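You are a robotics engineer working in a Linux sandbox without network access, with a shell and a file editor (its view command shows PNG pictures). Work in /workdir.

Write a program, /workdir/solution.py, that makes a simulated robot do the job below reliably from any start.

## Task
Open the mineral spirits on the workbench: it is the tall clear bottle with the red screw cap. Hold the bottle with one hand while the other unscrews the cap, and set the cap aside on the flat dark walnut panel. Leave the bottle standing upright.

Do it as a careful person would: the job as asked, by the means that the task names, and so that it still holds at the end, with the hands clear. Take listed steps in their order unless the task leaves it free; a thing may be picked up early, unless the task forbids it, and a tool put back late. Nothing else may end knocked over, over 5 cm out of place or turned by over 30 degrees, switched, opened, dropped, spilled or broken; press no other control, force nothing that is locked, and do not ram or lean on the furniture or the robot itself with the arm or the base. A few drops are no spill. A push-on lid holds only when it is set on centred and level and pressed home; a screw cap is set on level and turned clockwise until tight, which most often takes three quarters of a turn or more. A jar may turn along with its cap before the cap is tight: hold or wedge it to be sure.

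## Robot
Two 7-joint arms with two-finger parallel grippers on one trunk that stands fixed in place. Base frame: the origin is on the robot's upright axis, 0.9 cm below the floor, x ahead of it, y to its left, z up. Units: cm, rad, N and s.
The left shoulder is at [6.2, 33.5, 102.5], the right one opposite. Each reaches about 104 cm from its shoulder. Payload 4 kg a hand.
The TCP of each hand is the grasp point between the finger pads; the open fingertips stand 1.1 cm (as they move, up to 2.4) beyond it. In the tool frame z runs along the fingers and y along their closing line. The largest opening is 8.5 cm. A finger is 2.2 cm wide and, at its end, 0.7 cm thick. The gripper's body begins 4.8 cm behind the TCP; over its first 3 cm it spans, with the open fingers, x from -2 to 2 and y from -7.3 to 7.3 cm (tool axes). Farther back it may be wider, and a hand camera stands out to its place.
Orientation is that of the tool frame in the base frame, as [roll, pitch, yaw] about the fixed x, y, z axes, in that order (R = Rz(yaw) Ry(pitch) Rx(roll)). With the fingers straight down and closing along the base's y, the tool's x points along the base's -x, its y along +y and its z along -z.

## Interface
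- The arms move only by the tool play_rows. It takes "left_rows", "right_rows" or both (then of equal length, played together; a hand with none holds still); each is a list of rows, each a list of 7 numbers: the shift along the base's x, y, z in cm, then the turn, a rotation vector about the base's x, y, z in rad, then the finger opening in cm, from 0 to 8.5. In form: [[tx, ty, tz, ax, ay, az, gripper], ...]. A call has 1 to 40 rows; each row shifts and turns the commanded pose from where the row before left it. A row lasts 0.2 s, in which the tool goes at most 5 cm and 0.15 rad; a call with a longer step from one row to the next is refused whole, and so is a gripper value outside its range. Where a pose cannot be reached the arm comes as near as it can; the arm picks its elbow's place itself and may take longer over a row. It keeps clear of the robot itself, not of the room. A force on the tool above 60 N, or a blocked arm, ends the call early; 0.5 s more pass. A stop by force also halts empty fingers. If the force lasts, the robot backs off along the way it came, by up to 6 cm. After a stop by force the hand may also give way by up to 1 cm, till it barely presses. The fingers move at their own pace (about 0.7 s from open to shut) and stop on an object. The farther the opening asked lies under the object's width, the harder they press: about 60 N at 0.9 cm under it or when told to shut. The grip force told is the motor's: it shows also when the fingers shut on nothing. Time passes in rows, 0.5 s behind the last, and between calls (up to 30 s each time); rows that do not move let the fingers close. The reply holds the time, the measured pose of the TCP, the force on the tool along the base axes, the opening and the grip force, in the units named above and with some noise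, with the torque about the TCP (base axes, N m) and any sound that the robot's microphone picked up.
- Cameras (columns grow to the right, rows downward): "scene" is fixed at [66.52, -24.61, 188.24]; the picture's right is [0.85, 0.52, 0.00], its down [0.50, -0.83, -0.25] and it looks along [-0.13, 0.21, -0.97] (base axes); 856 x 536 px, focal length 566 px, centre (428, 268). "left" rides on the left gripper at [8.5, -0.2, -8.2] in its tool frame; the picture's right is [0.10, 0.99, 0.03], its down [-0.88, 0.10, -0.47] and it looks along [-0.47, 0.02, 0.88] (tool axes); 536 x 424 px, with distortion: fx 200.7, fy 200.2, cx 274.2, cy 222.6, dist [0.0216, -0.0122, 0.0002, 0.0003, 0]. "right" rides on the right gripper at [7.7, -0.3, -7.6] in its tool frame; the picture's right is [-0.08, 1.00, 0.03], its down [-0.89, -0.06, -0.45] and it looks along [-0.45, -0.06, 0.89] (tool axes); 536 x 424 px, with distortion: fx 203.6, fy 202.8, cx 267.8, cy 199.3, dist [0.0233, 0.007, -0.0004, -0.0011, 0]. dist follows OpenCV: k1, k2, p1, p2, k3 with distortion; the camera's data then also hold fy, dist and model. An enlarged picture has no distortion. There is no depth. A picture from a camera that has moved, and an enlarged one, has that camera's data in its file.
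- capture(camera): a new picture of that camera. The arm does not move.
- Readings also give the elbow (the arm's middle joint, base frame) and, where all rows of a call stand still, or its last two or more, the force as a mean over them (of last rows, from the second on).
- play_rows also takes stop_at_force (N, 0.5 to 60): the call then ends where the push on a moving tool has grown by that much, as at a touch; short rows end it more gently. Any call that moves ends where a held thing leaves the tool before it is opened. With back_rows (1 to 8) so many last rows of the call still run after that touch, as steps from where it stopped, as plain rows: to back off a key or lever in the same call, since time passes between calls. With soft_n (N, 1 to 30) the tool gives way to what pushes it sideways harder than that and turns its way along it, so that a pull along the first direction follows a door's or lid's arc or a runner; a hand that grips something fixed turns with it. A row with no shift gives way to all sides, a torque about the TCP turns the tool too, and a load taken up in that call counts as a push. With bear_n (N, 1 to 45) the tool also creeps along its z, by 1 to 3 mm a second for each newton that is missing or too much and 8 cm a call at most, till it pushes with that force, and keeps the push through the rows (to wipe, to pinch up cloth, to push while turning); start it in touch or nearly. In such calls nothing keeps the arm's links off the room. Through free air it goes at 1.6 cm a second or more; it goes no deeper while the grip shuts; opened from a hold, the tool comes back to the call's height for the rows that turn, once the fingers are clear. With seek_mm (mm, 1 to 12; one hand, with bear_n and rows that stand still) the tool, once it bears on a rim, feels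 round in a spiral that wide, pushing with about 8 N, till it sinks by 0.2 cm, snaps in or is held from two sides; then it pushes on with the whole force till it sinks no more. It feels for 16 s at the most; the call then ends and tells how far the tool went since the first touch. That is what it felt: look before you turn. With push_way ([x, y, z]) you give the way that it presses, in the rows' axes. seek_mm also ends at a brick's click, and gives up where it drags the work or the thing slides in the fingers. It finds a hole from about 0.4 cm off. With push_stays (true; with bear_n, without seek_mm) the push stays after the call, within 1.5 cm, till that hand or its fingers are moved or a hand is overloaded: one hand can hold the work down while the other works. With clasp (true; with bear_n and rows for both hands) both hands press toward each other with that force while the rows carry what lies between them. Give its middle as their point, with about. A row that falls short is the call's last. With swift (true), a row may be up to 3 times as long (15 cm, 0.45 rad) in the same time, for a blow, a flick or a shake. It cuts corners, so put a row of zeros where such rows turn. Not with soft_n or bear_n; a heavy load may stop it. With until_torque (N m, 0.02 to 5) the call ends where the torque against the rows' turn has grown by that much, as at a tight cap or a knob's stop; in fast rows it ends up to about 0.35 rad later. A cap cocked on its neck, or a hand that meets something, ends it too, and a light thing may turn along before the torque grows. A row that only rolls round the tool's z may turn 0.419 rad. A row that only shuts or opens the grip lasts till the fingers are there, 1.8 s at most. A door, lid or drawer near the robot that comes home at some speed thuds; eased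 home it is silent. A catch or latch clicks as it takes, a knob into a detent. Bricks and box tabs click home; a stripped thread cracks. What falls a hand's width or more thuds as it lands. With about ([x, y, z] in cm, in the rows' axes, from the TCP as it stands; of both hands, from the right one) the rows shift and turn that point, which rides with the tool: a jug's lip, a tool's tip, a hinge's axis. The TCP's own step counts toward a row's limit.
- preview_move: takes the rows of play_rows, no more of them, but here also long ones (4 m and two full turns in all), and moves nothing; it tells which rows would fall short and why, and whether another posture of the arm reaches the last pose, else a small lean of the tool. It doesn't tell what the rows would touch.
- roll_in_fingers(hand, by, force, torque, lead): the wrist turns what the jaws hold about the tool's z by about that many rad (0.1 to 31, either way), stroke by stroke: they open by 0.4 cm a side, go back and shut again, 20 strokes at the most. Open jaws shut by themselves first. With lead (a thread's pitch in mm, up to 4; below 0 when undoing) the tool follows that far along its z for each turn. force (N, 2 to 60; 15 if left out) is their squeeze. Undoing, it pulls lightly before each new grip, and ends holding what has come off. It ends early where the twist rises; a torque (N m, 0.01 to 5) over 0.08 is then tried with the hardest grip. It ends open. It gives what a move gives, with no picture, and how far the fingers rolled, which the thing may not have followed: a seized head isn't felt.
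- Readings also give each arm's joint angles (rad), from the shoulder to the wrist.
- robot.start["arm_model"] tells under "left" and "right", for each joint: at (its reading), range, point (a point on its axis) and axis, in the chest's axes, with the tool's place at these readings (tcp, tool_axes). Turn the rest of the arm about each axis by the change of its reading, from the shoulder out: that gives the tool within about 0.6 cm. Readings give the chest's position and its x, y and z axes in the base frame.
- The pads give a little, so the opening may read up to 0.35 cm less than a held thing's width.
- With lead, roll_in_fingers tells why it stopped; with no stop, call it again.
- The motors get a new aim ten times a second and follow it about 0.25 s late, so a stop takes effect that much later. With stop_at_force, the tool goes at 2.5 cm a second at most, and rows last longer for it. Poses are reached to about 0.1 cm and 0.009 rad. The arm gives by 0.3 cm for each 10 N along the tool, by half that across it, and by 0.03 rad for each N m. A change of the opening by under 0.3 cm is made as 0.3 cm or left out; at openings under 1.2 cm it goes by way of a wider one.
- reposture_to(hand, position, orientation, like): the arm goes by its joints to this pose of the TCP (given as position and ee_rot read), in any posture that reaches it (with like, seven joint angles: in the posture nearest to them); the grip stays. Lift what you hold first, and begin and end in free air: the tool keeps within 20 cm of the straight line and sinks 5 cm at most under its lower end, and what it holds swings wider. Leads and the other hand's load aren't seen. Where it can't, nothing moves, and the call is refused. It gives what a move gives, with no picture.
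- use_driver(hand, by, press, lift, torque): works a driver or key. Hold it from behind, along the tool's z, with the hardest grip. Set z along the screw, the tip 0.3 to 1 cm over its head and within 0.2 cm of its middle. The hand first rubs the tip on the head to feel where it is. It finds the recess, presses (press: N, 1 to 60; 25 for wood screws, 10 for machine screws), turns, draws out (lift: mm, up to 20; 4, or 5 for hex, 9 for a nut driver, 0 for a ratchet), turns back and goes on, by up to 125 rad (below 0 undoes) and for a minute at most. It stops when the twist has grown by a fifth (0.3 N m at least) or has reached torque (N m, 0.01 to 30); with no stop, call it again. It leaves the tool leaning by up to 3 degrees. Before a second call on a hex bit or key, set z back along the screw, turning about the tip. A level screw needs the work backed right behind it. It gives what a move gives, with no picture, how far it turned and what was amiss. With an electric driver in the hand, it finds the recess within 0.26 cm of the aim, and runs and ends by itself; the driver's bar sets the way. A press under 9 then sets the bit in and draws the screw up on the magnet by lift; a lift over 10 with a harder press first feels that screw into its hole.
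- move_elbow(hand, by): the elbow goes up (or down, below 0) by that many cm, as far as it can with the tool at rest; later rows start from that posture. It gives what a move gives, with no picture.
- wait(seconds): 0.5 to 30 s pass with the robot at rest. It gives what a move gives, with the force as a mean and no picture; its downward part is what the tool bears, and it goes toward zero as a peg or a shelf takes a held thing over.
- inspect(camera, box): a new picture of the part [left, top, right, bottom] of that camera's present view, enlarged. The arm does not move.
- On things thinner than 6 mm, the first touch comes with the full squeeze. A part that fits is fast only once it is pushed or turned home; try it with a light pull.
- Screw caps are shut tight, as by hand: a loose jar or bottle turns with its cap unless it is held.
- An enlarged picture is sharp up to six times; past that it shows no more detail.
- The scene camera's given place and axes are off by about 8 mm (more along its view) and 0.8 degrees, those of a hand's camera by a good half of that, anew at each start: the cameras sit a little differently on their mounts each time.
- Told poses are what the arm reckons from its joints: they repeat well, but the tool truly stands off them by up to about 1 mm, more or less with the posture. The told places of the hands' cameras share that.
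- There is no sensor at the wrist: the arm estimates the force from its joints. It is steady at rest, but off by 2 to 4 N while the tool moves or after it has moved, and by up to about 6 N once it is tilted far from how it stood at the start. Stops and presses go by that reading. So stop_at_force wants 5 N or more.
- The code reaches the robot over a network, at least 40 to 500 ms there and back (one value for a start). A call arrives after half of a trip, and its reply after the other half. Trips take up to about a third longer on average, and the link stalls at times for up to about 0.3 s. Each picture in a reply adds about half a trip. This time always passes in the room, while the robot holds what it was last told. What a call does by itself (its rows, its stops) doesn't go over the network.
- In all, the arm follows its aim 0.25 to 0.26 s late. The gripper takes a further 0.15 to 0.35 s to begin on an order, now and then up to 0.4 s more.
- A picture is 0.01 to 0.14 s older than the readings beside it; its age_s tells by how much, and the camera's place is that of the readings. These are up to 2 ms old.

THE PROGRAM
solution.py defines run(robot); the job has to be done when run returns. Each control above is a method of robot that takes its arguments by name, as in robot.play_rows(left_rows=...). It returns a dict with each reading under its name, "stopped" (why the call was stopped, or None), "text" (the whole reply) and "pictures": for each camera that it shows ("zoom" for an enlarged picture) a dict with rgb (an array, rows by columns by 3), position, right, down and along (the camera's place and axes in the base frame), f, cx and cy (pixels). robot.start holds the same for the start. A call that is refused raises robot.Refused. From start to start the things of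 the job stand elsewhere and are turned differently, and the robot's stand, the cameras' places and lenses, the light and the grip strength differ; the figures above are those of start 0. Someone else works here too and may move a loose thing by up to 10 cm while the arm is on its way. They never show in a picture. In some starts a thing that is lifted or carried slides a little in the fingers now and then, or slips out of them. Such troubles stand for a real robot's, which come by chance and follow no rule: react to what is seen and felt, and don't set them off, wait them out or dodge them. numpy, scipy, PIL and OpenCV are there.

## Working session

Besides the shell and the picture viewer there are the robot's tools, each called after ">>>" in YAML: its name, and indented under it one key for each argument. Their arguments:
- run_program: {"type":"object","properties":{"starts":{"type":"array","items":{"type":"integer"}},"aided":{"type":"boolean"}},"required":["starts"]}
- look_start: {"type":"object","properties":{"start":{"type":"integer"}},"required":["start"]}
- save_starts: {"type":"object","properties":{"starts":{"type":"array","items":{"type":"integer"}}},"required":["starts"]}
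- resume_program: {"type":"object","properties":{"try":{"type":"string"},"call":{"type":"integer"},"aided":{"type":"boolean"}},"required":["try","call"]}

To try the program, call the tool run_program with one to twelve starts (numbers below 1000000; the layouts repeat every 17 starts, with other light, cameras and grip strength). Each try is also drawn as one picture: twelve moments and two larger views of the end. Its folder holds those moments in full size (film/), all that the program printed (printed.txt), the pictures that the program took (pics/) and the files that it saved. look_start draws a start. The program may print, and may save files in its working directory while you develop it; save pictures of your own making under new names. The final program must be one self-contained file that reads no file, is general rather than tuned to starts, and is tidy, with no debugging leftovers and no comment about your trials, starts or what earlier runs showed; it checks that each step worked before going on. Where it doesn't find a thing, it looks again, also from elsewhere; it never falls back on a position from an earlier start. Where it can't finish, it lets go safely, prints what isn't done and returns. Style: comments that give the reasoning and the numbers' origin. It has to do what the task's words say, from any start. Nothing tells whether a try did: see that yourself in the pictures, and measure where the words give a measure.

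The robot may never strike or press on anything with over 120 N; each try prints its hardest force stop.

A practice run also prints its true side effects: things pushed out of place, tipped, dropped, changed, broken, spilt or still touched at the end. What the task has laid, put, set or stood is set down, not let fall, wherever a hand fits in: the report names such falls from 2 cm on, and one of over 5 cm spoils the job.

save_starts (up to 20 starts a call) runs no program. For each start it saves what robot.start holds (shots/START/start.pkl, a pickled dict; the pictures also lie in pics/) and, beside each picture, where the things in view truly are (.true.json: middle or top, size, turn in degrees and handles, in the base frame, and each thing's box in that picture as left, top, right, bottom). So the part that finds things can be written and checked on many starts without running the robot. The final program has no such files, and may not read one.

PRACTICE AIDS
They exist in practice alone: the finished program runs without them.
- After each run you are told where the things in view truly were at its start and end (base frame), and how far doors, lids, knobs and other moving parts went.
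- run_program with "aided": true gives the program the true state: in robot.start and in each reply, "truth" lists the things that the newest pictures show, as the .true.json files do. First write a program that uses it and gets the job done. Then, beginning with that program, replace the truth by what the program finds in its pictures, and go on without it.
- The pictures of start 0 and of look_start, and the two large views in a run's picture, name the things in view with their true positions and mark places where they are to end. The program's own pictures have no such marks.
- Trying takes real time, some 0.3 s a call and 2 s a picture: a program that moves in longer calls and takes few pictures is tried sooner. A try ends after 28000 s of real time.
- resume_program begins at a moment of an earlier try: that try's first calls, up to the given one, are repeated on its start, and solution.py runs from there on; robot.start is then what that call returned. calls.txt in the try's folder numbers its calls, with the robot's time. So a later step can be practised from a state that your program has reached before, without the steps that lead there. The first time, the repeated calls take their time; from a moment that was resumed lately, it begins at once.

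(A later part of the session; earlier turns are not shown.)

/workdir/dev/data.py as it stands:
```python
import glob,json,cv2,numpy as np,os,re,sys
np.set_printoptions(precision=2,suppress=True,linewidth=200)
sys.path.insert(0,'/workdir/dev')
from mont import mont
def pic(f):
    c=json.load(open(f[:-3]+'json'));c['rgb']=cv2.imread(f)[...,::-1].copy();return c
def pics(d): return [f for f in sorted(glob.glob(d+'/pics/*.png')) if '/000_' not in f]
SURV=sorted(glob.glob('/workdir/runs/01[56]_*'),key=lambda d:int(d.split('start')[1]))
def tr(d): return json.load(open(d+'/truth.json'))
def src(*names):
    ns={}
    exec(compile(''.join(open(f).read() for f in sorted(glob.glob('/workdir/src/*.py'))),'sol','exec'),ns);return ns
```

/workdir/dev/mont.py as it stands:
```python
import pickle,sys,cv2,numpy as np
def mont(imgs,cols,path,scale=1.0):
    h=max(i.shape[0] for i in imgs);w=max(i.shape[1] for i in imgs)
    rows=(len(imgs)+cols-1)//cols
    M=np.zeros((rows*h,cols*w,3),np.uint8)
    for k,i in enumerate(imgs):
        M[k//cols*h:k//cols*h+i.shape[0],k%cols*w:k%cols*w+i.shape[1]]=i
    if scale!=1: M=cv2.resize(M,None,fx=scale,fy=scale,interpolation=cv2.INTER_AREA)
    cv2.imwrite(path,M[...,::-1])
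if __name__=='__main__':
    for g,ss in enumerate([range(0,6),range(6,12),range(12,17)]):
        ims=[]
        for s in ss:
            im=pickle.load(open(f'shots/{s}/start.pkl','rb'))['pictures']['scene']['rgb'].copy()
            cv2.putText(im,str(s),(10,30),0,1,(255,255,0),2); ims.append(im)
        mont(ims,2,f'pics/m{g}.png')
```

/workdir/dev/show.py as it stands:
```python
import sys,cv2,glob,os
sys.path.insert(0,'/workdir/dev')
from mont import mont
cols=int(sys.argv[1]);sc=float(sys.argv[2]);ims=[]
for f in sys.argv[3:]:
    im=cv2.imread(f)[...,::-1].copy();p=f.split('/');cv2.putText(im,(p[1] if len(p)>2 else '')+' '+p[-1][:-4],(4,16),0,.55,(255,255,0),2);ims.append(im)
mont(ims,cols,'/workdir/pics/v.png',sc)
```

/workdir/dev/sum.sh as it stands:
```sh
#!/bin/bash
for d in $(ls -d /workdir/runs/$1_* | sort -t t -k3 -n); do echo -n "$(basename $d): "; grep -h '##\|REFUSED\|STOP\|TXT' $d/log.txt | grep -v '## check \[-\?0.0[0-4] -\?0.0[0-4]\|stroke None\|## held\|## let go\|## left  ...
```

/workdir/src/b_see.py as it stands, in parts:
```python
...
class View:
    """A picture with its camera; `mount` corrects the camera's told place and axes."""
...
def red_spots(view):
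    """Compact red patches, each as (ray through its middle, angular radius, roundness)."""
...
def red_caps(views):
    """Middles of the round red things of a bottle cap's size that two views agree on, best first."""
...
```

```bash
cd /workdir && dev/sum.sh 019; grep -v ' insp \| capt ' runs/019_start109/log.txt | sed -E 's/ q\[[^]]*\]//' | cut -c1-240 | sed -n '21,50p'; echo; grep -v ' insp \| capt ' runs/019_start117/log.txt | sed -E 's/ q\[[^]]*\]//' | cut -c1-240 | tail -16
```

```text
019_start105: fit [90.16 5.54 116.40] 1.69 0.02;plan 0.65 0.50 [-0.77 0.03];16 reposture_to right REFUSED it found no way there; nothing moved;no reposture;30 65.2 play right STOP stopped in row 1 (right hand): the held thing left the tool; the commanded pose is now the measured one;squeezed 6.58 17.90;check [0.11 0.19 0.00] 0.01;pull 0.51;panel [0.50 -0.50 0.00];end [[78.11 -30.81 94.77]];
019_start106: fit [61.88 3.36 106.23] 1.62 0.02;plan 1.00 0.60 [-0.94 -0.04];squeezed 5.94 17.50;check [0.19 0.09 0.00] 0.01;pull 0.55;panel [-0.50 -0.50 0.00];end [[72.71 -12.23 82.52] [70.47 -12.19 90.19] [71.77 -14.68 86.47]];
019_start107: 3 9.7 play right TXT right hand out of reach, approached as far as the arm can: row 1 (row 1: joint 6 at its end (1 is at the shou;fit [70.45 15.59 115.89] 1.62 0.04;plan 1.40 0.60 [-0.71 0.19];squeezed 6.58 17.60;check [0.04 0.10 0.00] 0.01;pull 0.45;panel [0.00 -0.50 0.00];end [[82.37 -20.59 93.67]];
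019_start108: fit [65.73 -8.88 105.38] 1.47 0.02;plan 0.80 0.60 [-1.06 -0.16];check [0.01 -0.05 0.00] 0.01;squeezed 6.26 16.10;pull 0.50;panel [0.00 0.00 0.00];end [[71.64 -30.48 83.94]];
019_start109: fit [88.61 -0.01 109.44] 1.54 0.04;plan 0.80 0.60 [-0.83 0.07];squeezed 6.58 48.90;34 60.7 play right TXT heard: crack;check [0.36 0.04 0.00] 0.01;pull 0.49;panel [0.50 -0.50 0.00];76 156.9 play left TXT left hand out of reach, approached as far as the arm can: row 2 (row 2: joint 4 at its end (1 is at the sho;end [[78.96 -31.70 87.82]];
019_start110: fit [75.93 7.10 107.27] 1.48 0.04;plan 0.90 0.60 [-0.80 0.10];squeezed 6.58 24.30;check [0.03 0.07 0.00] 0.01;59 107.1 play left STOP stopped in row 1 (right hand): the held thing left the tool; the commanded pose is now the measured one;pull 0.29;pull 0.44;panel [1.00 -0.50 0.00];end [[77.17 -12.21 86.54]];
019_start111: Not done: Moved()

019_start112: fit [84.23 10.61 105.02] 1.59 0.01;plan 1.10 0.60 [-0.73 0.17];squeezed 5.62 17.50;check [-0.16 0.22 0.00] 0.01;pull 0.60;panel [28.00 39.50 0.00];end [[101.13 21.36 82.85]];
019_start113: fit [96.07 -1.32 114.81] 1.56 0.02;plan 0.75 0.15 [-0.81 0.09];squeezed 6.58 15.70;check [0.08 0.04 0.00] 0.01;pull 0.53;panel [3.00 -10.00 0.00];74 162.0 play left TXT left hand out of reach, approached as far as the arm can: row 3 (row 3: joint 4 at its end (1 is at the sho;end [[78.96 -14.85 91.65]];
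019_start114: fit [69.23 -2.13 115.81] 1.66 0.02;plan 0.85 0.60 [-0.96 -0.06];squeezed 6.58 15.30;check [0.14 0.10 0.00] 0.01;pull 0.46;panel [0.50 0.00 0.00];end [[75.32 -25.81 94.25]];
019_start117: fit [71.10 7.18 116.24] 1.65 0.02;plan 0.95 0.60 [-0.83 0.07];squeezed 6.58 25.10;check [0.13 0.19 0.00] 0.01;40 68.4 play left STOP stopped in row 10 (right hand): the held thing left the tool; the commanded pose is now the measured one;stroke stopped in row 10 (right hand): the held thing left the tool; the commanded pose is now the measured one;Not done: Failed('the cap did not turn: stopped in row 10 (right hand): the held thing left the tool; the commanded pose is now the measured one')

019_start118: fit [89.05 1.29 117.75] 1.70 0.03;plan 0.80 0.45 [-0.81 0.09];squeezed 6.58 18.30;check [0.14 0.24 0.00] 0.01;pull 0.44;panel [0.50 -0.50 0.00];71 152.5 play left TXT heard: thud;carried stopped in row 23 (left hand): the held thing left the tool; the commanded pose is now the measured one;Not done: Failed('stopped in row 23 (left hand): the held thing left the tool; the commanded pose is now the measured one')

## check [-0.00 -0.01 0.00] 0.01
28 52.5 play right n1 p[88.58 0.03 95.43] |l F[-3 1 1] Tz-0.08 o8.52/0 |r F[-2 -1 4] Tz-0.30 o8.25/0 min[88.6 0.0 97.4] y-5 t0 lid[88.6 0.0 108.4] y30 t0
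29 53.9 play right n1 p[88.58 0.03 95.43] |l F[-3 1 1] Tz-0.08 o8.52/0 |r F[-2 -1 5] Tz-0.31 o7.92/0 min[88.6 0.0 97.4] y-5 t0 lid[88.6 0.0 108.4] y30 t0
30 55.3 play right n1 p[88.58 0.03 95.42] |l F[-3 1 1] Tz-0.09 o8.52/0 |r F[-2 -1 4] Tz-0.26 o7.51/0 min[88.6 0.0 97.4] y-5 t0 lid[88.6 0.0 108.4] y30 t0
31 56.7 play right n1 p[88.55 0.11 95.43] |l F[-3 1 1] Tz-0.08 o8.52/0 |r F[-2 1 3] Tz-0.24 o7.24/0 min[88.7 0.0 97.4] y-6 t0 lid[88.7 0.0 108.4] y29 t0
32 58.1 play right n1 p[88.54 0.06 95.46] |l F[-3 1 1] Tz-0.07 o8.52/0 |r F[-1 -1 3] Tz-0.19 o6.89/8 min[88.8 -0.1 97.4] y-6 t0 lid[88.8 -0.1 108.4] y29 t0
33 59.4 play right n1 p[88.61 0.03 95.51] |l F[-3 1 1] Tz-0.07 o8.52/0 |r F[-1 1 3] Tz-0.11 o6.32/49 min[88.9 0.0 97.4] y-6 t0 lid[88.9 0.0 108.4] y29 t0
## squeezed 6.58 48.90
34 60.7 play right n1 p[88.62 0.02 95.47] |l F[-3 1 1] Tz-0.09 o8.52/0 |r F[-4 1 5] Tz-0.83 o7.33/0 min[89.0 0.0 97.4] y-6 t0 lid[89.0 0.0 108.4] y29 t0 TXT heard: crack
35 62.0 play right n1 p[88.62 0.02 95.48] |l F[-3 1 1] Tz-0.08 o8.52/0 |r F[-4 1 5] Tz-0.81 o6.92/0 min[89.0 0.0 97.4] y-6 t0 lid[89.0 0.0 108.4] y29 t0
## check [0.36 0.04 0.00] 0.01
## held
37 64.1 play left n5 p[88.24 0.90 113.84] |l F[-4 1 2] Tz0.11 o5.85/0 |r F[-4 1 4] Tz-0.76 o6.92/0 min[89.0 0.0 97.4] y-6 t0 lid[89.0 0.0 108.4] y29 t0
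38 65.8 play left n5 p[88.24 0.88 109.76] |l F[-4 2 2] Tz0.15 o5.85/0 |r F[-4 1 4] Tz-0.77 o6.92/0 min[89.0 0.0 97.4] y-6 t0 lid[89.0 0.0 108.4] y29 t0
39 67.3 play left n1 p[88.22 0.87 109.81] |l F[-4 2 2] Tz0.14 o3.28/82 |r F[-4 1 4] Tz-0.78 o6.92/0 min[89.0 0.0 97.4] y-6 t0 lid[89.0 0.0 108.4] y29 t0
40 70.0 play left n10 p[87.94 -0.04 109.86] |l F[-2 1 -1] Tz-0.32 o3.28/82 |r F[-3 0 4] Tz-0.63 o6.92/0 min[89.1 0.0 97.4] y15 t0 lid[89.1 0.0 108.4] y81 t0
## stroke None
41 71.5 play left n1 p[87.88 -0.02 109.94] |l F[-1 1 -1] Tz-0.25 o5.85/0 |r F[-3 0 4] Tz-0.62 o6.92/0 min[89.0 0.0 97.4] y15 t0 lid[89.0 0.0 108.4] y81 t0
42 74.4 play left n11 p[88.24 0.84 109.95] |l F[-3 0 1] Tz-0.04 o5.85/0 |r F[-3 0 3] Tz-0.63 o6.92/0 min[89.0 0.0 97.4] y15 t0 lid[89.0 0.0 108.4] y80 t0
43 75.9 play left n1 p[88.24 0.83 109.90] |l F[-4 0 1] Tz-0.07 o3.32/82 |r F[-2 0 4] Tz-0.62 o6.92/1 min[89.0 0.0 97.4] y15 t0 lid[89.0 0.0 108.4] y80 t0
44 78.7 play left n10 p[87.90 -0.03 109.96] |l F[-4 1 0] Tz-0.37 o3.32/81 |r F[-3 2 4] Tz-0.88 o6.92/0 min[89.0 0.0 97.4] y21 t0 lid[89.0 0.0 108.5] y132 t0
## stroke None
45 80.2 play left n1 p[87.93 -0.01 110.00] |l F[-3 2 0] Tz-0.39 o5.85/0 |r F[-3 2 5] Tz-0.89 o6.92/0 min[89.0 0.0 97.4] y21 t0 lid[89.0 0.0 108.5] y132 t0
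46 83.1 play left n11 p[88.24 0.87 109.99] |l F[-4 -1 2] Tz0.22 o5.85/0 |r F[-3 2 4] Tz-0.85 o6.92/0 min[89.0 0.0 97.4] y21 t0 lid[89.0 0.0 108.5] y132 t0
47 84.8 play left n1 p[88.23 0.86 109.99] |l F[-5 -1 2] Tz0.19 o3.32/82 |r F[-2 2 4] Tz-0.83 o6.92/1 min[89.0 0.0 97.4] y21 t0 lid[89.0 0.0 108.5] y132 t0
48 87.5 play left n10 p[87.93 -0.05 110.07] |l F[-3 0 1] Tz-0.49 o3.32/82 |r F[-1 3 4] Tz-0.74 o6.92/0 min[89.1 0.0 97.4] y26 t0 lid[89.1 0.0 108.5] y-177 t0
## stroke None
49 88.8 play left n1 p[87.97 0.00 110.11] |l F[-4 0 1] Tz-0.43 o5.85/0 |r F[-1 3 4] Tz-0.77 o6.92/0 min[89.0 -0.1 97.4] y26 t0 lid[89.0 -0.1 108.5] y-176 t0
50 91.7 play left n11 p[88.19 0.73 110.23] |l F[-4 -1 1] Tz0.08 o5.85/0 |r F[-2 3 5] Tz-0.77 o6.92/1 min[89.0 -0.1 97.4] y26 t0 lid[89.0 -0.1 108.5] y-177 t0
51 93.9 play left n1 p[88.24 0.82 110.14] |l F[-5 1 1] Tz0.19 o3.32/78 |r F[-2 3 5] Tz-0.74 o6.92/0 min[89.0 -0.1 97.4] y26 t0 lid[89.0 -0.1 108.5] y-177 t0

28 50.8 play right n1 p[71.09 7.18 101.81] |l F[-2 1 2] Tz0.02 o8.52/0 |r F[1 -3 1] Tz0.34 o8.24/0 min[71.2 7.1 103.3] y155 t0 lid[71.2 7.1 115.0] y155 t0
29 52.1 play right n1 p[71.09 7.17 101.80] |l F[-2 1 2] Tz0.00 o8.52/0 |r F[1 -4 1] Tz0.35 o7.92/0 min[71.2 7.1 103.3] y155 t0 lid[71.2 7.1 115.0] y155 t0
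30 53.5 play right n1 p[71.11 7.17 101.81] |l F[-2 1 2] Tz0.02 o8.52/0 |r F[1 -4 1] Tz0.31 o7.52/0 min[71.2 7.2 103.3] y155 t0 lid[71.2 7.2 115.0] y155 t0
31 54.7 play right n1 p[71.11 7.17 101.82] |l F[-2 1 2] Tz0.02 o8.52/0 |r F[1 -3 1] Tz0.28 o7.20/7 min[71.2 7.2 103.3] y156 t0 lid[71.2 7.2 115.0] y156 t0
32 55.9 play right n1 p[71.12 7.17 101.82] |l F[-2 1 2] Tz0.01 o8.52/0 |r F[2 -3 1] Tz0.35 o7.00/14 min[71.2 7.3 103.3] y156 t0 lid[71.2 7.2 115.0] y156 t0
33 57.7 play right n1 p[71.12 7.18 101.84] |l F[-2 1 2] Tz0.00 o8.52/0 |r F[1 -4 0] Tz0.38 o6.80/25 min[71.3 7.3 103.3] y156 t0 lid[71.3 7.3 115.0] y156 t0
## squeezed 6.58 25.10
34 58.9 play right n1 p[71.16 7.17 101.73] |l F[-2 1 2] Tz0.03 o8.52/0 |r F[2 -3 1] Tz0.34 o7.32/5 min[71.2 7.3 103.3] y156 t0 lid[71.2 7.3 115.0] y156 t0
35 60.2 play right n1 p[71.17 7.16 101.76] |l F[-2 1 2] Tz0.04 o8.52/0 |r F[2 -2 1] Tz0.38 o6.92/17 min[71.3 7.3 103.3] y156 t0 lid[71.3 7.3 115.0] y156 t0
## check [0.13 0.19 0.00] 0.01
## held
37 62.3 play left n5 p[70.49 8.19 120.61] |l F[-2 0 1] Tz0.23 o5.84/0 |r F[1 -3 0] Tz0.36 o6.92/17 min[71.3 7.3 103.3] y156 t0 lid[71.3 7.3 115.0] y156 t0
38 63.9 play left n5 p[70.47 8.08 116.52] |l F[-4 0 3] Tz0.51 o5.84/0 |r F[2 -2 0] Tz0.35 o6.92/16 min[71.3 7.3 103.3] y156 t0 lid[71.3 7.3 115.0] y156 t0
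39 65.3 play left n1 p[70.44 8.16 116.57] |l F[-2 0 3] Tz0.35 o3.48/91 |r F[1 -3 0] Tz0.34 o6.92/17 min[71.2 7.3 103.4] y157 t0 lid[71.2 7.3 115.0] y157 t0
40 68.4 play left n10 p[70.11 7.23 116.64] |l F[1 1 1] Tz-0.02 o3.48/92 |r F[0 -3 1] Tz0.31 o7.36/16 min[71.3 7.3 103.3] y156 t0 lid[71.3 7.3 115.1] y-152 t0 STOP stopped in row 10 (right hand): the held thing left the tool; the commanded p
## stroke stopped in row 10 (right hand): the held thing left the tool; the commanded pose is now the measured one
```

```bash
cd /workdir && python3 dev/show.py 2 0.8 $(ls runs/019_start111/pics/*.png | grep -v /000_)
```

```text
(no output)
```

View /workdir/pics/v.png

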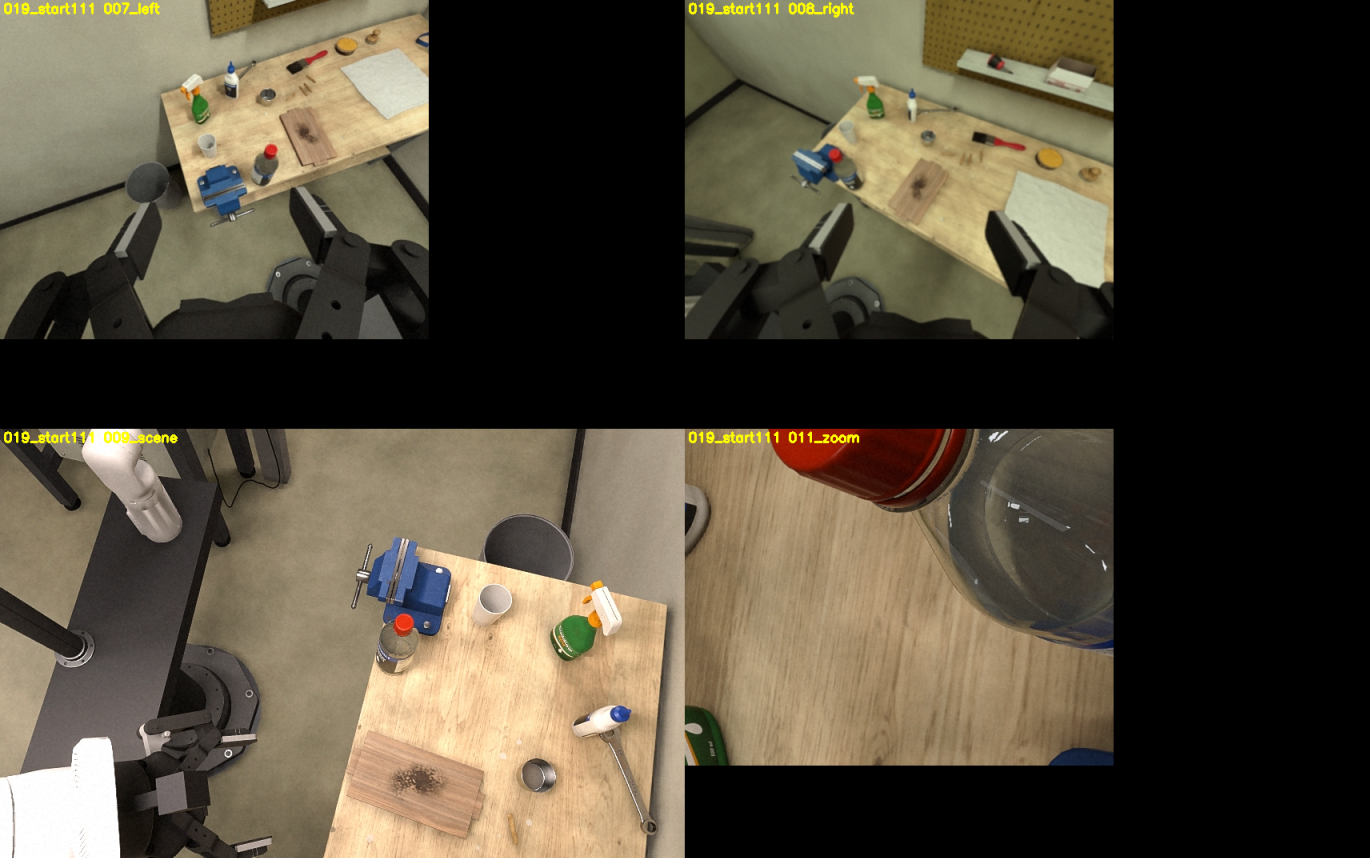

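```bash
cd /workdir && cat > dev/sq.py <<'E'
import re,glob,sys
for d in sorted(sum([glob.glob(f'/workdir/runs/{a}_*') for a in sys.argv[1:]],[])):
    L=open(d+'/log.txt').read().split('\n');out=[];rel=None;t0=None;held=False
    for l in L:
        m=re.search(r'min\[.*?\] y(-?\d+).*lid\[.*?\] y(-?\d+)',l)
        if m and rel is None: rel=(int(m[2])-int(m[1]))%360
        o=re.search(r'\|r .*? o([\d.]+/\d+)',l);t=re.match(r'\d+ ([\d.]+) play',l)
        if l.startswith('## held'): held=True;out.append('||')
        if l.startswith('## let go'): break
        if o and ' right n1 ' in l and not held and not o[1].endswith('/0'): out.append(o[1]+f'({float(t[1])-t0:.1f})')
        elif o and held and ' left n1 ' not in l and (not out or out[-1]!=o[1]): out.append(o[1])
        if t: t0=float(t[1])
    print(d[-8:],'rel',rel,' '.join(out[:16]))
E
python3 dev/sq.py 018 019; grep -v ' insp \| capt ' runs/019_start110/log.txt | sed -E 's/ q\[[^]]*\]//' | cut -c1-240 | grep '^5[6-9]\|^6[0-6]'; cd dev; python3 - <<'E'
from data import *;globals().update(src())
for d,top in(('../runs/019_start111',[64.1,6,103.4]),):
    V=[View(pic(f)) for f in pics(d)[:3]];print(red_caps(V))
    for v in V:
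        o=top-v.position;print([(round(np.linalg.norm(np.cross(o,r)),1),round(a*(o@r),1),round(q,2)) for r,a,q in red_spots(v)],np.linalg.norm(o))
E
```

```text
8_start0 rel 84 6.96/1(1.3) 6.70/6(1.2) 6.47/12(1.0) 6.29/18(1.4) 6.62/4(2.1) 6.36/12(1.2) || 6.36/13 6.36/12 6.36/13 6.36/12 6.36/13 6.36/12 6.36/13 6.36/12 6.36/13
8_start1 rel 0 7.60/3(1.5) 7.24/9(1.1) 7.04/16(1.1) || 7.04/16 7.04/12 7.04/13 7.04/12 7.04/13 7.04/12 7.04/13 7.04/12 7.04/13 7.04/12 8.52/0
8_start2 rel 30 7.55/2(1.3) 7.28/7(1.2) 7.07/13(2.1) 6.77/20(1.3) 7.28/6(3.1) 7.04/12(2.2) || 6.97/17 6.97/16 6.97/10 7.00/11 6.97/10 7.00/11 6.97/10 6.97/11 6.97/10
start105 rel 0 7.60/2(1.6) 7.72/3(3.0) 7.36/6(1.1) 7.16/11(1.9) 7.00/18(1.8) 7.24/10(1.9) 7.08/15(2.5) || 7.08/14 7.08/15 7.08/16 7.08/14 7.08/15 7.04/15 7.08/15 7.04/15
start106 rel 0 6.97/2(1.4) 6.76/6(1.2) 6.57/12(1.3) 6.45/18(1.1) 6.73/8(1.6) 6.48/15(1.0) || 6.48/15 6.48/14 6.48/15 8.53/0
start107 rel 73 7.57/1(1.3) 7.31/6(1.0) 7.16/12(1.2) 7.05/18(0.9) 7.51/9(1.3) 7.08/16(1.0) || 7.08/15 7.08/16 7.05/15 7.05/16 7.05/15 7.08/15 7.05/15 7.08/15 7.05/16
start108 rel 48 6.96/2(1.3) 6.64/9(1.0) 6.48/16(1.0) || 6.48/17 6.48/16 6.48/17 6.48/16 6.48/17 6.48/16 6.48/17 6.48/16 6.48/17 6.48/16 8.52/0
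start109 rel 35 6.89/8(1.4) 6.32/49(1.3) || 6.92/0 6.92/1 6.92/0 6.92/1 6.92/0 6.92/1 8.52/0
start110 rel 68 6.97/1(1.3) 6.32/24(1.7) 6.76/4(1.3) || 6.76/5 6.76/4 6.76/5 6.76/4 6.81/5 6.76/4 6.76/3 6.76/4 6.76/3 6.71/4 6.71/3 6.76/4
start111 rel 54 
start112 rel 46 7.24/1(1.3) 7.00/1(1.3) 6.68/3(1.3) 6.56/7(1.9) 6.36/13(1.2) 6.21/18(1.3) 6.53/10(1.5) 6.32/13(1.3) || 6.32/12 6.32/13 6.27/12 6.24/12 6.24/11 6.24/12 6.24/11
start113 rel 69 7.53/1(1.4) 7.29/4(1.3) 6.98/9(1.3) 6.79/16(1.2) || 6.79/16 6.79/15 6.79/16 8.46/0
start114 rel 0 7.56/1(1.6) 7.32/5(1.5) 7.17/9(1.2) 6.99/15(1.5) || 6.99/15 6.96/15 6.96/14 6.96/15 6.96/14 6.96/15 6.96/14 8.52/0
start117 rel 0 7.20/7(1.2) 7.00/14(1.2) 6.80/25(1.8) 7.32/5(1.2) 6.92/17(1.3) || 6.92/17 6.92/16 7.36/16
start118 rel 64 7.59/2(1.5) 7.23/11(1.4) 7.13/14(1.1) 6.86/18(2.0) 7.33/4(1.7) 7.00/13(2.7) || 7.00/12 7.00/11 7.00/12 6.96/11 7.00/11 6.96/11 7.00/11 6.96/11 7.00/11
56 101.7 play left n10 p[74.82 6.98 108.21] |l F[2 -1 0] Tz0.29 o3.25/35 |r F[-2 4 -3] Tz-0.48 o6.76/4 min[75.9 7.2 95.3] y-172 t0 lid[75.9 7.1 106.5] y156 t0
57 103.1 play left n1 p[74.83 6.98 108.17] |l F[1 -2 0] Tz0.32 o5.85/0 |r F[-1 4 -3] Tz-0.54 o6.76/4 min[76.0 7.2 95.3] y-172 t0 lid[75.9 7.2 106.4] y157 t0
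58 106.0 play left n11 p[75.18 7.86 108.23] |l F[0 -2 0] Tz0.14 o5.85/0 |r F[-2 4 -3] Tz-0.48 o6.76/3 min[75.9 7.2 95.3] y-172 t0 lid[75.9 7.1 106.4] y157 t0
59 107.1 play left n1 p[75.16 7.88 108.18] |l F[0 -2 0] Tz0.11 o3.25/35 |r F[-1 5 -4] Tz-0.58 o6.71/4 min[75.9 7.2 95.3] y-172 t0 lid[75.9 7.1 106.4] y157 t0 STOP stopped in row 1 (right hand): the held thing left the tool; the commanded po
60 110.0 play left n10 p[74.86 7.08 108.15] |l F[2 -2 2] Tz0.42 o3.25/34 |r F[0 5 -4] Tz-0.48 o6.71/4 min[75.9 7.2 95.3] y-172 t0 lid[75.9 7.2 106.4] y-152 t0
61 111.2 play left n3 p[74.88 7.10 108.44] |l F[1 -2 0] Tz0.40 o3.25/34 |r F[-1 4 -4] Tz-0.48 o6.71/4 min[75.9 7.2 95.3] y-172 t0 lid[75.9 7.2 106.7] y-152 t0
62 112.2 play left n2 p[74.91 7.07 108.19] |l F[1 -3 2] Tz0.47 o3.25/34 |r F[-1 4 -4] Tz-0.45 o6.71/3 min[75.9 7.2 95.3] y-172 t0 lid[75.9 7.2 106.4] y-152 t0
63 113.4 play left n1 p[74.90 7.09 107.98] |l F[1 -3 0] Tz0.49 o5.85/0 |r F[-1 4 -4] Tz-0.50 o6.71/4 min[75.9 7.2 95.3] y-172 t0 lid[75.9 7.2 106.4] y-152 t0
64 116.3 play left n11 p[75.24 7.99 107.97] |l F[-1 -1 -1] Tz0.23 o5.85/0 |r F[-2 4 -4] Tz-0.50 o6.76/4 min[75.9 7.2 95.3] y-172 t0 lid[75.9 7.2 106.4] y-152 t0
65 117.8 play left n1 p[75.22 7.95 107.98] |l F[0 -2 0] Tz0.18 o3.25/35 |r F[-2 4 -4] Tz-0.48 o6.76/3 min[75.9 7.1 95.3] y-172 t0 lid[75.9 7.2 106.4] y-152 t0
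66 120.4 play left n10 p[74.83 7.00 108.02] |l F[0 -2 0] Tz0.46 o3.25/35 |r F[0 4 -3] Tz-0.28 o6.71/4 min[75.9 7.2 95.3] y-172 t0 lid[75.9 7.1 106.5] y-100 t0
[array([65.74,  9.01, 99.55]), array([ 64.36,   7.01, 105.56])]
[(np.float64(0.5), np.float64(1.6), np.float64(0.76))] 49.72257736682603
[(np.float64(0.6), np.float64(1.7), np.float64(0.82)), (np.float64(44.1), np.float64(0.3), np.float64(0.6))] 55.46042643182613
[(np.float64(2.1), np.float64(1.7), np.float64(0.83))] 88.10418208008062
```

```bash
cd /workdir && for d in runs/018_* runs/019_*; do echo -n "${d##*start}:$(grep -m1 -o 'o3\.[0-9]*/[0-9]*' $d/log.txt) "; done; sed -n 25,28p runs/019_start117/calls.txt; cat > solution.py <<'E'
def run(robot):
    def g(o,n=1):
        r=robot.play_rows(right_rows=[[0,0,0,0,0,0,o]]*n)
        print(f"{r['right_opening']:.2f}/{r['right_finger_force']:.0f}"+('!' if r['stopped'] else ''),end=' ')
    for k in range(8):
        for o in (7.86,7.54,7.22,6.9): g(o)
        g(8.3);print()
    print('single')
    for o in (7.3,7.1,7.0,6.9):
        print(o,end=': ')
        for k in range(6):
            g(o);g(o,5);robot.play_rows(right_rows=[[0,0,0,0,0,0,8.3]]);print('|',end='')
        print()
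E
```

```text
0:o3.18/60 1:o3.64/73 2:o3.64/70 105:o3.52/28 106:o3.19/31 107:o3.51/38 108:o3.24/52 109:o3.28/82 110:o3.25/35 111: 112:o3.20/21 113:o3.47/78 114:o3.48/29 117:o3.48/91 118:o3.56/48 25 46.5 s inspect
26 49.2 s play_rows
27 49.4 s inspect
28 50.8 s play_rows
```

>>> resume_program:
  try: "019_start117"
  call: 26
  aided: true

```text
start 117: the program ran to its end; ended at 201 s after 112 calls; force stops 0; side effects: the hand isn't clear of white spirit; picture: runs/020_start117/film.png
truly, at the start (base frame, cm): mineral spirits middle [71.2, 7.1, 103.3], turned 155.0 degrees; walnut back panel middle [74.5, -22.7, 91.9], turned -112.0 degrees; vice screw bar middle [57.8, 25.0, 95.6], turned to -0.0 degrees (shut 0.0, open 200.0); lid middle [71.2, 7.1, 115.0], turned 155.0 degrees; vice jaw middle [65.4, 24.6, 98.1], slid to -0.0 (shut 0.0, open 8.2)
truly, at the end (base frame, cm): mineral spirits middle [72.8, 9.4, 103.3], turned 157.0 degrees; walnut back panel middle [74.5, -22.7, 91.9], turned -112.0 degrees; lid middle [72.8, 9.4, 115.0], turned 157.0 degrees; brush cup middle [83.1, 12.4, 96.0], turned 2.0 degrees; vice jaw middle [65.4, 24.6, 98.1], slid to -0.0 (shut 0.0, open 8.2); water spray bottle middle [94.1, 7.3, 102.4], turned -117.0 degrees; vice screw bar middle [57.8, 25.0, 95.6], turned to -0.0 degrees (shut 0.0, open 200.0); water spray bottle trigger middle [95.6, 10.1, 109.4], turned to -0.0 degrees (shut 0.0, open 20.0); left workbench drawer middle [82.6, -6.1, 78.4], slid to 0.0 (shut 0.0, open 39.5); glue bottle middle [102.7, -1.6, 99.2], turned -59.0 degrees; dowel tin middle [99.8, -16.6, 93.4], turned -34.0 degrees
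truly, parts that move: vice screw bar turns from 0 (shut) to 200 (open) degrees: -0 at the start, -0 to -0 on the way, -0 at the end; vice jaw slides from 0 (shut) to 82 (open) mm: -0 at the start, -0 to -0 on the way, -0 at the end; water spray bottle trigger turns from 0 (shut) to 20 (open) degrees: -0 at the start, -0 to -0 on the way, -0 at the end; left workbench drawer slides from 0 (shut) to 395 (open) mm: 0 at the start, 0 to 0 on the way, 0 at the end
7.92/0 7.52/1 7.20/7 7.00/15 8.36/0 
7.88/0 7.56/0 7.24/6 7.24/7! 8.32/0 
7.92/0 7.52/1 7.24/7 7.00/16 8.28/0 
7.88/0 7.60/0 7.16/7 6.96/14 8.32/0 
7.92/0 7.52/0 7.20/5 6.96/13 8.32/0 
7.84/0 7.56/0 7.28/3 6.96/13 8.32/0 
7.92/0 7.52/0 7.28/4 6.92/13 8.32/0 
7.92/0 7.60/0 7.28/3 6.92/14 8.32/0 
single
7.3: 7.36/2 7.36/2 |7.36/0! 7.36/2 |6.72/29 7.48/0! |7.32/3 7.32/3 |7.36/2 7.36/2 |7.32/0! 7.36/2 |
7.1: 7.08/9 7.08/8 |7.08/9 7.08/8 |7.04/9 7.08/9 |7.08/8 7.08/8 |7.16/6 7.16/6 |7.12/8 7.12/8 |
7.0: 7.08/8 7.08/8 |7.08/8 7.08/8 |7.00/10 7.00/11 |6.60/46 7.16/6! |7.36/37 7.04/9 |7.24/17 7.24/19 |
6.9: 7.04/10 7.04/10 |7.04/11 7.04/10 |7.00/14 7.00/14 |6.96/12 6.96/13 |7.04/8 7.04/8 |7.00/7 7.00/8 |
```

```bash
cd /workdir && cat > solution.py <<'E'
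import numpy as np
def run(robot):
    S={'t':0}
    def call(rows,show=True,**k):
        r=robot.play_rows(right_rows=rows,**k);S['r']=r
        if show: print(f"{r['right_opening']:.2f}/{r['right_finger_force']:.0f}({r['clock']-S['t']:.1f})"+('!' if r['stopped'] else ''),end=' ')
        S['t']=r['clock']
    def reset():
        call([[0,0,0,0,0,0,8.3]],False);r=S['r']
        if r['stopped']: print('[!]',end='');call([[0,0,0,0,0,0,8.3]],False)
        b=[x for x in r['truth'] if x['name']=='mineral spirits'][0]['centre'];d=np.array(b)-r['right_position']
        if np.hypot(*d[:2])>.35: call([[d[0],d[1],0,0,0,0,8.3]],False)
    def z(k): return .03*(-1)**k
    reset()
    for name,rows in (('A',[[0,0,0,0,0,0,7.1]]),
                      ('B',[[0,0,z(k),0,0,0,7.1] for k in range(6)]),
                      ('C',[[0,0,z(k),0,0,0,max(7.1,8.3-.1*k)] for k in range(16)]),
                      ('D',[[0,0,0,0,0,0,6.8]])):
        print('\n',name,end=': ')
        for k in range(24): call(rows);reset()
E
```

```text
(no output)
```

>>> resume_program:
  try: "019_start117"
  call: 26
  aided: true

```text
start 117: the program ran to its end; ended at 402 s after 207 calls; force stops 0; side effects: the hand isn't clear of white spirit; picture: runs/021_start117/film.png
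truly, at the start (base frame, cm): mineral spirits middle [71.2, 7.1, 103.3], turned 155.0 degrees; walnut back panel middle [74.5, -22.7, 91.9], turned -112.0 degrees; vice screw bar middle [57.8, 25.0, 95.6], turned to -0.0 degrees (shut 0.0, open 200.0); lid middle [71.2, 7.1, 115.0], turned 155.0 degrees; vice jaw middle [65.4, 24.6, 98.1], slid to -0.0 (shut 0.0, open 8.2)
truly, at the end (base frame, cm): mineral spirits middle [75.0, 11.6, 103.3], turned 162.0 degrees; walnut back panel middle [74.5, -22.7, 91.9], turned -112.0 degrees; brush cup middle [83.1, 12.4, 96.0], turned 2.0 degrees; lid middle [75.0, 11.6, 115.0], turned 162.0 degrees; vice jaw middle [65.4, 24.6, 98.1], slid to -0.0 (shut 0.0, open 8.2); water spray bottle middle [94.1, 7.3, 102.4], turned -117.0 degrees; water spray bottle trigger middle [95.6, 10.1, 109.4], turned to -0.0 degrees (shut 0.0, open 20.0); vice screw bar middle [57.8, 25.0, 95.6], turned to -0.0 degrees (shut 0.0, open 200.0); glue bottle middle [102.7, -1.6, 99.2], turned -59.0 degrees; dowel tin middle [99.8, -16.6, 93.4], turned -34.0 degrees
truly, parts that move: vice screw bar turns from 0 (shut) to 200 (open) degrees: -0 at the start, -0 to -0 on the way, -0 at the end; vice jaw slides from 0 (shut) to 82 (open) mm: -0 at the start, -0 to -0 on the way, -0 at the end; water spray bottle trigger turns from 0 (shut) to 20 (open) degrees: -0 at the start, -0 to -0 on the way, -0 at the end

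 A: 7.20/7(1.3) 7.20/7(1.3) 7.16/7(1.2) 7.04/11(1.4) 7.12/10(1.2) 7.20/6(1.2) 7.16/7(1.4) 7.12/7(1.1) 7.16/6(1.4) 7.08/11(1.5) 7.16/6(1.2) 7.16/8(1.5) 7.04/10(1.4) 7.04/9(1.0) 7.20/5(1.3) 7.16/8(1.2) 7.12/9(1.5) 7.16/6(1.2) 7.12/8(1.4) 7.16/5(1.3) 7.08/8(1.4) 7.16/6(1.2) 7.12/7(1.5) 7.20/7(1.2) 
 B: 7.16/5(2.2) 7.08/8(2.3) 7.08/8(2.4) 7.16/6(2.2) 7.08/8(2.2) 7.16/7(2.2) 7.12/8(2.5) 7.16/6(2.5) 7.08/8(2.4) 7.16/6(2.3) 7.32/3(2.2)! 7.16/6(2.3) 7.04/10(2.5) 7.04/9(2.2) 7.04/11(2.4) 7.24/4(2.0)! 7.16/6(2.2) 7.08/9(2.5) 7.12/6(2.4) 7.20/5(2.6) 7.16/6(2.1) 7.04/9(2.6) 7.04/11(2.4) 7.12/10(2.1) 
 C: 7.16/7(3.8) 7.08/8(4.0) 7.20/6(4.4) 7.20/2(4.0)! 7.24/5(3.9)! 7.20/6(3.8) 7.12/10(4.8) 7.08/7(3.9) 7.08/8(4.4) 7.04/9(4.3) 7.16/6(4.2) 7.08/8(4.1) 7.16/6(4.0) 7.16/8(4.2) 7.12/8(4.0) 7.24/5(4.0)! 7.16/7(4.0) 7.52/0(4.1)! 7.16/6(4.3) 7.24/4(4.2) 7.16/7(4.0) 7.20/5(4.3) 7.04/9(3.9) 7.16/6(4.2) 
 D: 6.88/15(1.5) 6.92/13(1.4) 6.92/7(1.3) 6.96/12(1.4) 7.16/9(2.3)! 6.56/52(1.2) 6.92/18(1.6) 6.96/14(1.5) 7.00/13(1.4) 6.88/17(1.5) 6.80/22(1.4) 6.52/61(1.5) 6.96/15(1.7) 6.96/13(1.4) 7.00/28(2.4)! 6.88/17(1.2) 6.84/19(1.5) 6.96/13(1.4) 7.28/14(2.0)! 6.52/58(1.5) 7.16/8(2.1)! 6.88/22(1.2) 6.96/14(1.4) 6.52/61(1.3)
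```

```bash
cd /workdir && cat > solution.py <<'E'
import numpy as np
def run(robot):
    S={'t':0}
    def call(rows,**k):
        S['r']=r=robot.play_rows(right_rows=rows,**k);return r
    def f(r): return f"{r['right_opening']:.2f}/{r['right_finger_force']:.0f}"+('!' if r['stopped'] else '')
    home=np.array([71.2,7.1])
    def reset():
        r=S['r'];b=np.array([x for x in r['truth'] if x['name']=='mineral spirits'][0]['centre'][:2])
        if np.hypot(*(b-home))>2:
            call([[0,0,0,0,0,0,0]]);call([[*((home-b)/8),0,0,0,0,0]]*8)
        r=call([[0,0,0,0,0,0,8.4]])
        if r['stopped']: r=call([[0,0,0,0,0,0,8.4]])
        b=[x for x in r['truth'] if x['name']=='mineral spirits'][0]['centre'];d=np.array(b)-r['right_position']
        if np.hypot(*d[:2])>.35: call([[d[0],d[1],0,0,0,0,8.4]])
    call([[0,0,0,0,0,0,8.4]])
    for o in (7.5,7.3,6.8,6.65,6.5,6.35):
        print('\n',o,end=': ')
        for k in range(16):
            r=call([[0,0,0,0,0,0,o]]);print(f(r),end='')
            if r['stopped'] or r['right_opening']<o-.12:
                for j in range(3): print('>'+f(robot.wait(seconds=.5)),end='')
            print(end=' ');reset()
E
```

```text
(no output)
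```

>>> resume_program:
  try: "019_start117"
  call: 26
  aided: true

```text
start 117: the program ran to its end; ended at 394 s after 255 calls; force stops 0; side effects: the hand isn't clear of white spirit; picture: runs/022_start117/film.png
truly, at the start (base frame, cm): mineral spirits middle [71.2, 7.1, 103.3], turned 155.0 degrees; walnut back panel middle [74.5, -22.7, 91.9], turned -112.0 degrees; vice screw bar middle [57.8, 25.0, 95.6], turned to -0.0 degrees (shut 0.0, open 200.0); lid middle [71.2, 7.1, 115.0], turned 155.0 degrees; vice jaw middle [65.4, 24.6, 98.1], slid to -0.0 (shut 0.0, open 8.2)
truly, at the end (base frame, cm): mineral spirits middle [71.5, 7.4, 103.3], turned 159.0 degrees; walnut back panel middle [74.5, -22.7, 91.9], turned -112.0 degrees; lid middle [71.5, 7.4, 115.0], turned 159.0 degrees; brush cup middle [83.1, 12.4, 96.0], turned 2.0 degrees; vice jaw middle [65.4, 24.6, 98.1], slid to -0.0 (shut 0.0, open 8.2); water spray bottle middle [94.1, 7.3, 102.4], turned -117.0 degrees; vice screw bar middle [57.8, 25.0, 95.6], turned to -0.0 degrees (shut 0.0, open 200.0); water spray bottle trigger middle [95.6, 10.1, 109.4], turned to -0.0 degrees (shut 0.0, open 20.0); glue bottle middle [102.7, -1.6, 99.2], turned -59.0 degrees; dowel tin middle [99.8, -16.6, 93.4], turned -34.0 degrees
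truly, parts that move: vice screw bar turns from 0 (shut) to 200 (open) degrees: -0 at the start, -0 to -0 on the way, -0 at the end; vice jaw slides from 0 (shut) to 82 (open) mm: -0 at the start, -0 to -0 on the way, -0 at the end; water spray bottle trigger turns from 0 (shut) to 20 (open) degrees: -0 at the start, -0 to -0 on the way, -0 at the end

 7.5: 7.52/0 7.52/0 7.56/0 7.56/1 7.56/1 7.56/0 7.56/1 7.56/0 7.56/0 7.56/0 7.56/0 7.56/0 7.56/0 7.56/0 7.56/0 7.56/0 
 7.3: 7.28/5 7.28/5 7.24/6 7.36/2!>7.32/3>7.32/4>7.32/4 7.36/1!>7.36/2>7.36/2>7.36/2 7.16/6>7.16/6>7.16/6>7.16/6 7.20/4 7.32/2 7.36/2 7.32/1!>7.32/2>7.32/2>7.32/2 7.32/2 7.36/2 7.32/1!>7.32/2>7.32/2>7.32/2 7.36/2 7.48/0!>7.48/0>7.24/4>7.24/4 7.36/2 
 6.8: 7.28/6!>6.92/10>6.92/13>6.92/14 6.96/13 6.80/19 6.92/14 6.96/13 6.88/16 6.96/13 6.80/46 6.96/12 6.92/14 6.96/13 7.00/13 6.84/8!>6.88/13>6.92/14>6.92/14 6.96/12 6.96/12 6.84/8!>7.16/16>7.20/3>7.00/13 
 6.65: 6.84/17 6.84/18 6.44/63>6.84/20>6.84/19>6.84/18 6.84/17 6.80/20 6.88/16 6.84/18 6.88/20 6.88/18 6.84/17 6.84/18 6.88/20 6.84/17 6.84/18 6.80/24 6.80/20 
 6.5: 6.72/25 6.76/29 6.68/27 6.76/24 6.76/28 6.72/23 6.72/24 6.76/28 6.72/25 6.72/25 6.72/24 6.76/28 6.72/30 6.76/26 6.72/28 6.76/26 
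 6.35: 6.68/34 6.68/43 6.64/32 6.60/36 6.64/32 6.60/34 6.64/41 6.64/32 6.60/36 6.64/33 6.68/31 6.64/44 6.64/32 6.68/37 6.64/32 6.64/31
```

```bash
cd /workdir && sed -n 25,28p runs/019_start109/calls.txt; cat > solution.py <<'E'
import numpy as np
def run(robot):
    def call(o,n=1): return robot.play_rows(right_rows=[[0,0,0,0,0,0,o]]*n)
    def f(r): return f"{r['right_opening']:.2f}/{r['right_finger_force']:.0f}"+('!' if r['stopped'] else '')+('CRACK' if 'crack' in r['text'] else '')
    print([x for x in robot.wait(seconds=.5)['truth'] if x['name'] in('mineral spirits','lid')])
    for o in np.arange(6.4,5.3,-.1):
        s=f(call(o))+'>'+f(robot.wait(seconds=.5))+'>'+f(robot.wait(seconds=3))+' '+f(call(8.0));print(round(o,1),s)
        if 'CRACK' in s: break
E
```

```text
25 48.0 s inspect
26 50.8 s play_rows
27 51.0 s inspect
28 52.5 s play_rows
```

>>> resume_program:
  try: "019_start109"
  call: 26
  aided: true

```text
start 109: the program ran to its end; ended at 60 s after 5 calls; force stops 0; side effects: white spirit broken; the hand isn't clear of white spirit; picture: runs/023_start109/film.png
truly, at the start (base frame, cm): mineral spirits middle [88.6, 0.0, 97.4], turned -5.0 degrees; walnut back panel middle [77.2, -30.5, 86.6], turned 34.0 degrees; vice screw bar middle [57.0, 23.7, 90.1], turned to -0.0 degrees (shut 0.0, open 200.0); vice jaw middle [64.3, 23.5, 92.4], slid to -0.0 (shut 0.0, open 7.7)
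truly, at the end (base frame, cm): mineral spirits middle [88.9, 0.0, 97.4], turned -5.0 degrees; walnut back panel middle [77.2, -30.5, 86.6], turned 34.0 degrees; lid middle [88.9, 0.0, 108.4], turned 30.0 degrees; glue bottle middle [105.1, -0.3, 94.1], turned -61.0 degrees; water spray bottle middle [101.4, 13.7, 96.5], turned -114.0 degrees; water spray bottle trigger middle [102.6, 16.4, 103.0], turned to -0.0 degrees (shut 0.0, open 20.0); left workbench drawer middle [81.2, -4.9, 73.9], slid to 0.0 (shut 0.0, open 37.1); dowel tin middle [107.5, -16.7, 88.1], turned -33.0 degrees; brush cup middle [85.6, 25.5, 90.2], turned -40.0 degrees; dowel pin middle [101.5, -22.2, 86.1], turned 86.0 degrees; dowel pin middle [96.1, -25.0, 86.1], turned 71.0 degrees; adjustable wrench middle [115.5, 2.0, 86.1], turned -81.0 degrees; dowel pin middle [94.5, -31.7, 86.1], turned 145.0 degrees; vice jaw middle [64.3, 23.5, 92.4], slid to -0.0 (shut 0.0, open 7.7); dowel pin middle [97.9, -35.7, 86.1], turned 126.0 degrees; vice screw bar middle [57.0, 23.7, 90.1], turned to -0.0 degrees (shut 0.0, open 200.0)
truly, parts that move: vice screw bar turns from 0 (shut) to 200 (open) degrees: -0 at the start, -0 to -0 on the way, -0 at the end; vice jaw slides from 0 (shut) to 77 (open) mm: -0 at the start, -0 to -0 on the way, -0 at the end; water spray bottle trigger turns from 0 (shut) to 20 (open) degrees: -0 at the start, -0 to -0 on the way, -0 at the end; left workbench drawer slides from 0 (shut) to 371 (open) mm: 0 at the start, 0 to 0 on the way, 0 at the end
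[{'name': 'mineral spirits', 'centre': [88.6, 0.0, 97.4], 'size': [7.3, 7.3, 23.4], 'yaw': -5.0, 'tilt': 0, 'foot_top_z': [85.7, 109.1]}, {'name': 'lid', 'centre': [88.6, 0.0, 108.4], 'size': [3.3, 3.3, 2.1], 'yaw': 30.0, 'tilt': 0, 'foot_top_z': [107.3, 109.5]}]
6.4 6.48/24>6.48/2CRACK>6.44/3 8.04/0
```

```bash
cd /workdir && sed -i 's/np.arange(6.4,5.3,-.1)/np.arange(6.8,5.3,-.05)/; /print(\[x for/d' solution.py && cat solution.py
```

```text
import numpy as np
def run(robot):
    def call(o,n=1): return robot.play_rows(right_rows=[[0,0,0,0,0,0,o]]*n)
    def f(r): return f"{r['right_opening']:.2f}/{r['right_finger_force']:.0f}"+('!' if r['stopped'] else '')+('CRACK' if 'crack' in r['text'] else '')
    for o in np.arange(6.8,5.3,-.05):
        s=f(call(o))+'>'+f(robot.wait(seconds=.5))+'>'+f(robot.wait(seconds=3))+' '+f(call(8.0));print(round(o,1),s)
        if 'CRACK' in s: break
```

>>> resume_program:
  try: "019_start109"
  call: 26

```text
start 109: the program ran to its end; ended at 121 s after 36 calls; force stops 0; side effects: white spirit broken; the hand isn't clear of white spirit; picture: runs/024_start109/film.png
truly, at the start (base frame, cm): mineral spirits middle [88.6, 0.0, 97.4], turned -5.0 degrees; walnut back panel middle [77.2, -30.5, 86.6], turned 34.0 degrees; vice screw bar middle [57.0, 23.7, 90.1], turned to -0.0 degrees (shut 0.0, open 200.0); vice jaw middle [64.3, 23.5, 92.4], slid to -0.0 (shut 0.0, open 7.7)
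truly, at the end (base frame, cm): mineral spirits middle [89.1, 0.2, 97.4], turned -4.0 degrees; walnut back panel middle [77.2, -30.5, 86.6], turned 34.0 degrees; lid middle [89.1, 0.2, 108.4], turned 31.0 degrees; glue bottle middle [105.1, -0.3, 94.1], turned -61.0 degrees; water spray bottle middle [101.4, 13.7, 96.5], turned -114.0 degrees; water spray bottle trigger middle [102.6, 16.4, 103.0], turned to -0.0 degrees (shut 0.0, open 20.0); dowel tin middle [107.5, -16.7, 88.1], turned -33.0 degrees; brush cup middle [85.6, 25.5, 90.2], turned -40.0 degrees; dowel pin middle [101.5, -22.2, 86.1], turned 86.0 degrees; dowel pin middle [96.1, -25.0, 86.1], turned 71.0 degrees; adjustable wrench middle [115.5, 2.0, 86.1], turned -81.0 degrees; dowel pin middle [94.5, -31.7, 86.1], turned 145.0 degrees; vice jaw middle [64.3, 23.5, 92.4], slid to -0.0 (shut 0.0, open 7.7); dowel pin middle [97.9, -35.7, 86.1], turned 126.0 degrees; vice screw bar middle [57.0, 23.7, 90.1], turned to -0.0 degrees (shut 0.0, open 200.0); stubby screwdriver middle [115.2, -22.3, 116.9], turned -134.0 degrees
truly, parts that move: vice screw bar turns from 0 (shut) to 200 (open) degrees: -0 at the start, -0 to -0 on the way, -0 at the end; vice jaw slides from 0 (shut) to 77 (open) mm: -0 at the start, -0 to -0 on the way, -0 at the end; water spray bottle trigger turns from 0 (shut) to 20 (open) degrees: -0 at the start, -0 to -0 on the way, -0 at the end
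6.8 6.80/9>6.80/10>6.80/10 8.01/0
6.8 6.80/0!>6.80/0>6.83/0 8.01/0
6.7 6.77/2>6.77/2>6.77/1 8.04/0
6.6 6.68/3>6.68/3>6.68/3 8.01/0
6.6 6.65/5>6.65/4>6.65/4 8.04/0
6.6 6.60/5>6.60/5>6.60/5 8.01/0
6.5 6.44/11>6.44/11>6.44/11 8.04/0
6.5 6.48/9>6.48/9>6.48/9 8.07/0
6.4 6.44/0!CRACK>6.48/2>6.48/2 8.04/0
```

```bash
cd /workdir && cat > solution.py <<'E'
import numpy as np
def run(robot):
    def call(o,n=1,z=0): return robot.play_rows(left_rows=[[0,0,z,0,0,0,o]]*n)
    def f(r): return f"{r['left_opening']:.2f}/{r['left_finger_force']:.0f}"+('!' if r['stopped'] else '')
    for a,b in ((8.4,7.0),(7.7,7.0),(7.32,7.0),(6.5,7.0)):
        print('\n',a,b,end=': ')
        for k in range(20):
            call(a);r=call(b,1,.3*(-1)**k);print(f(r)+'>'+f(robot.wait(seconds=.5))[:4],end=' ')
    t=call(8.4)['clock'];print(call(7,1,.3)['clock']-t)
E
```

```text
(no output)
```

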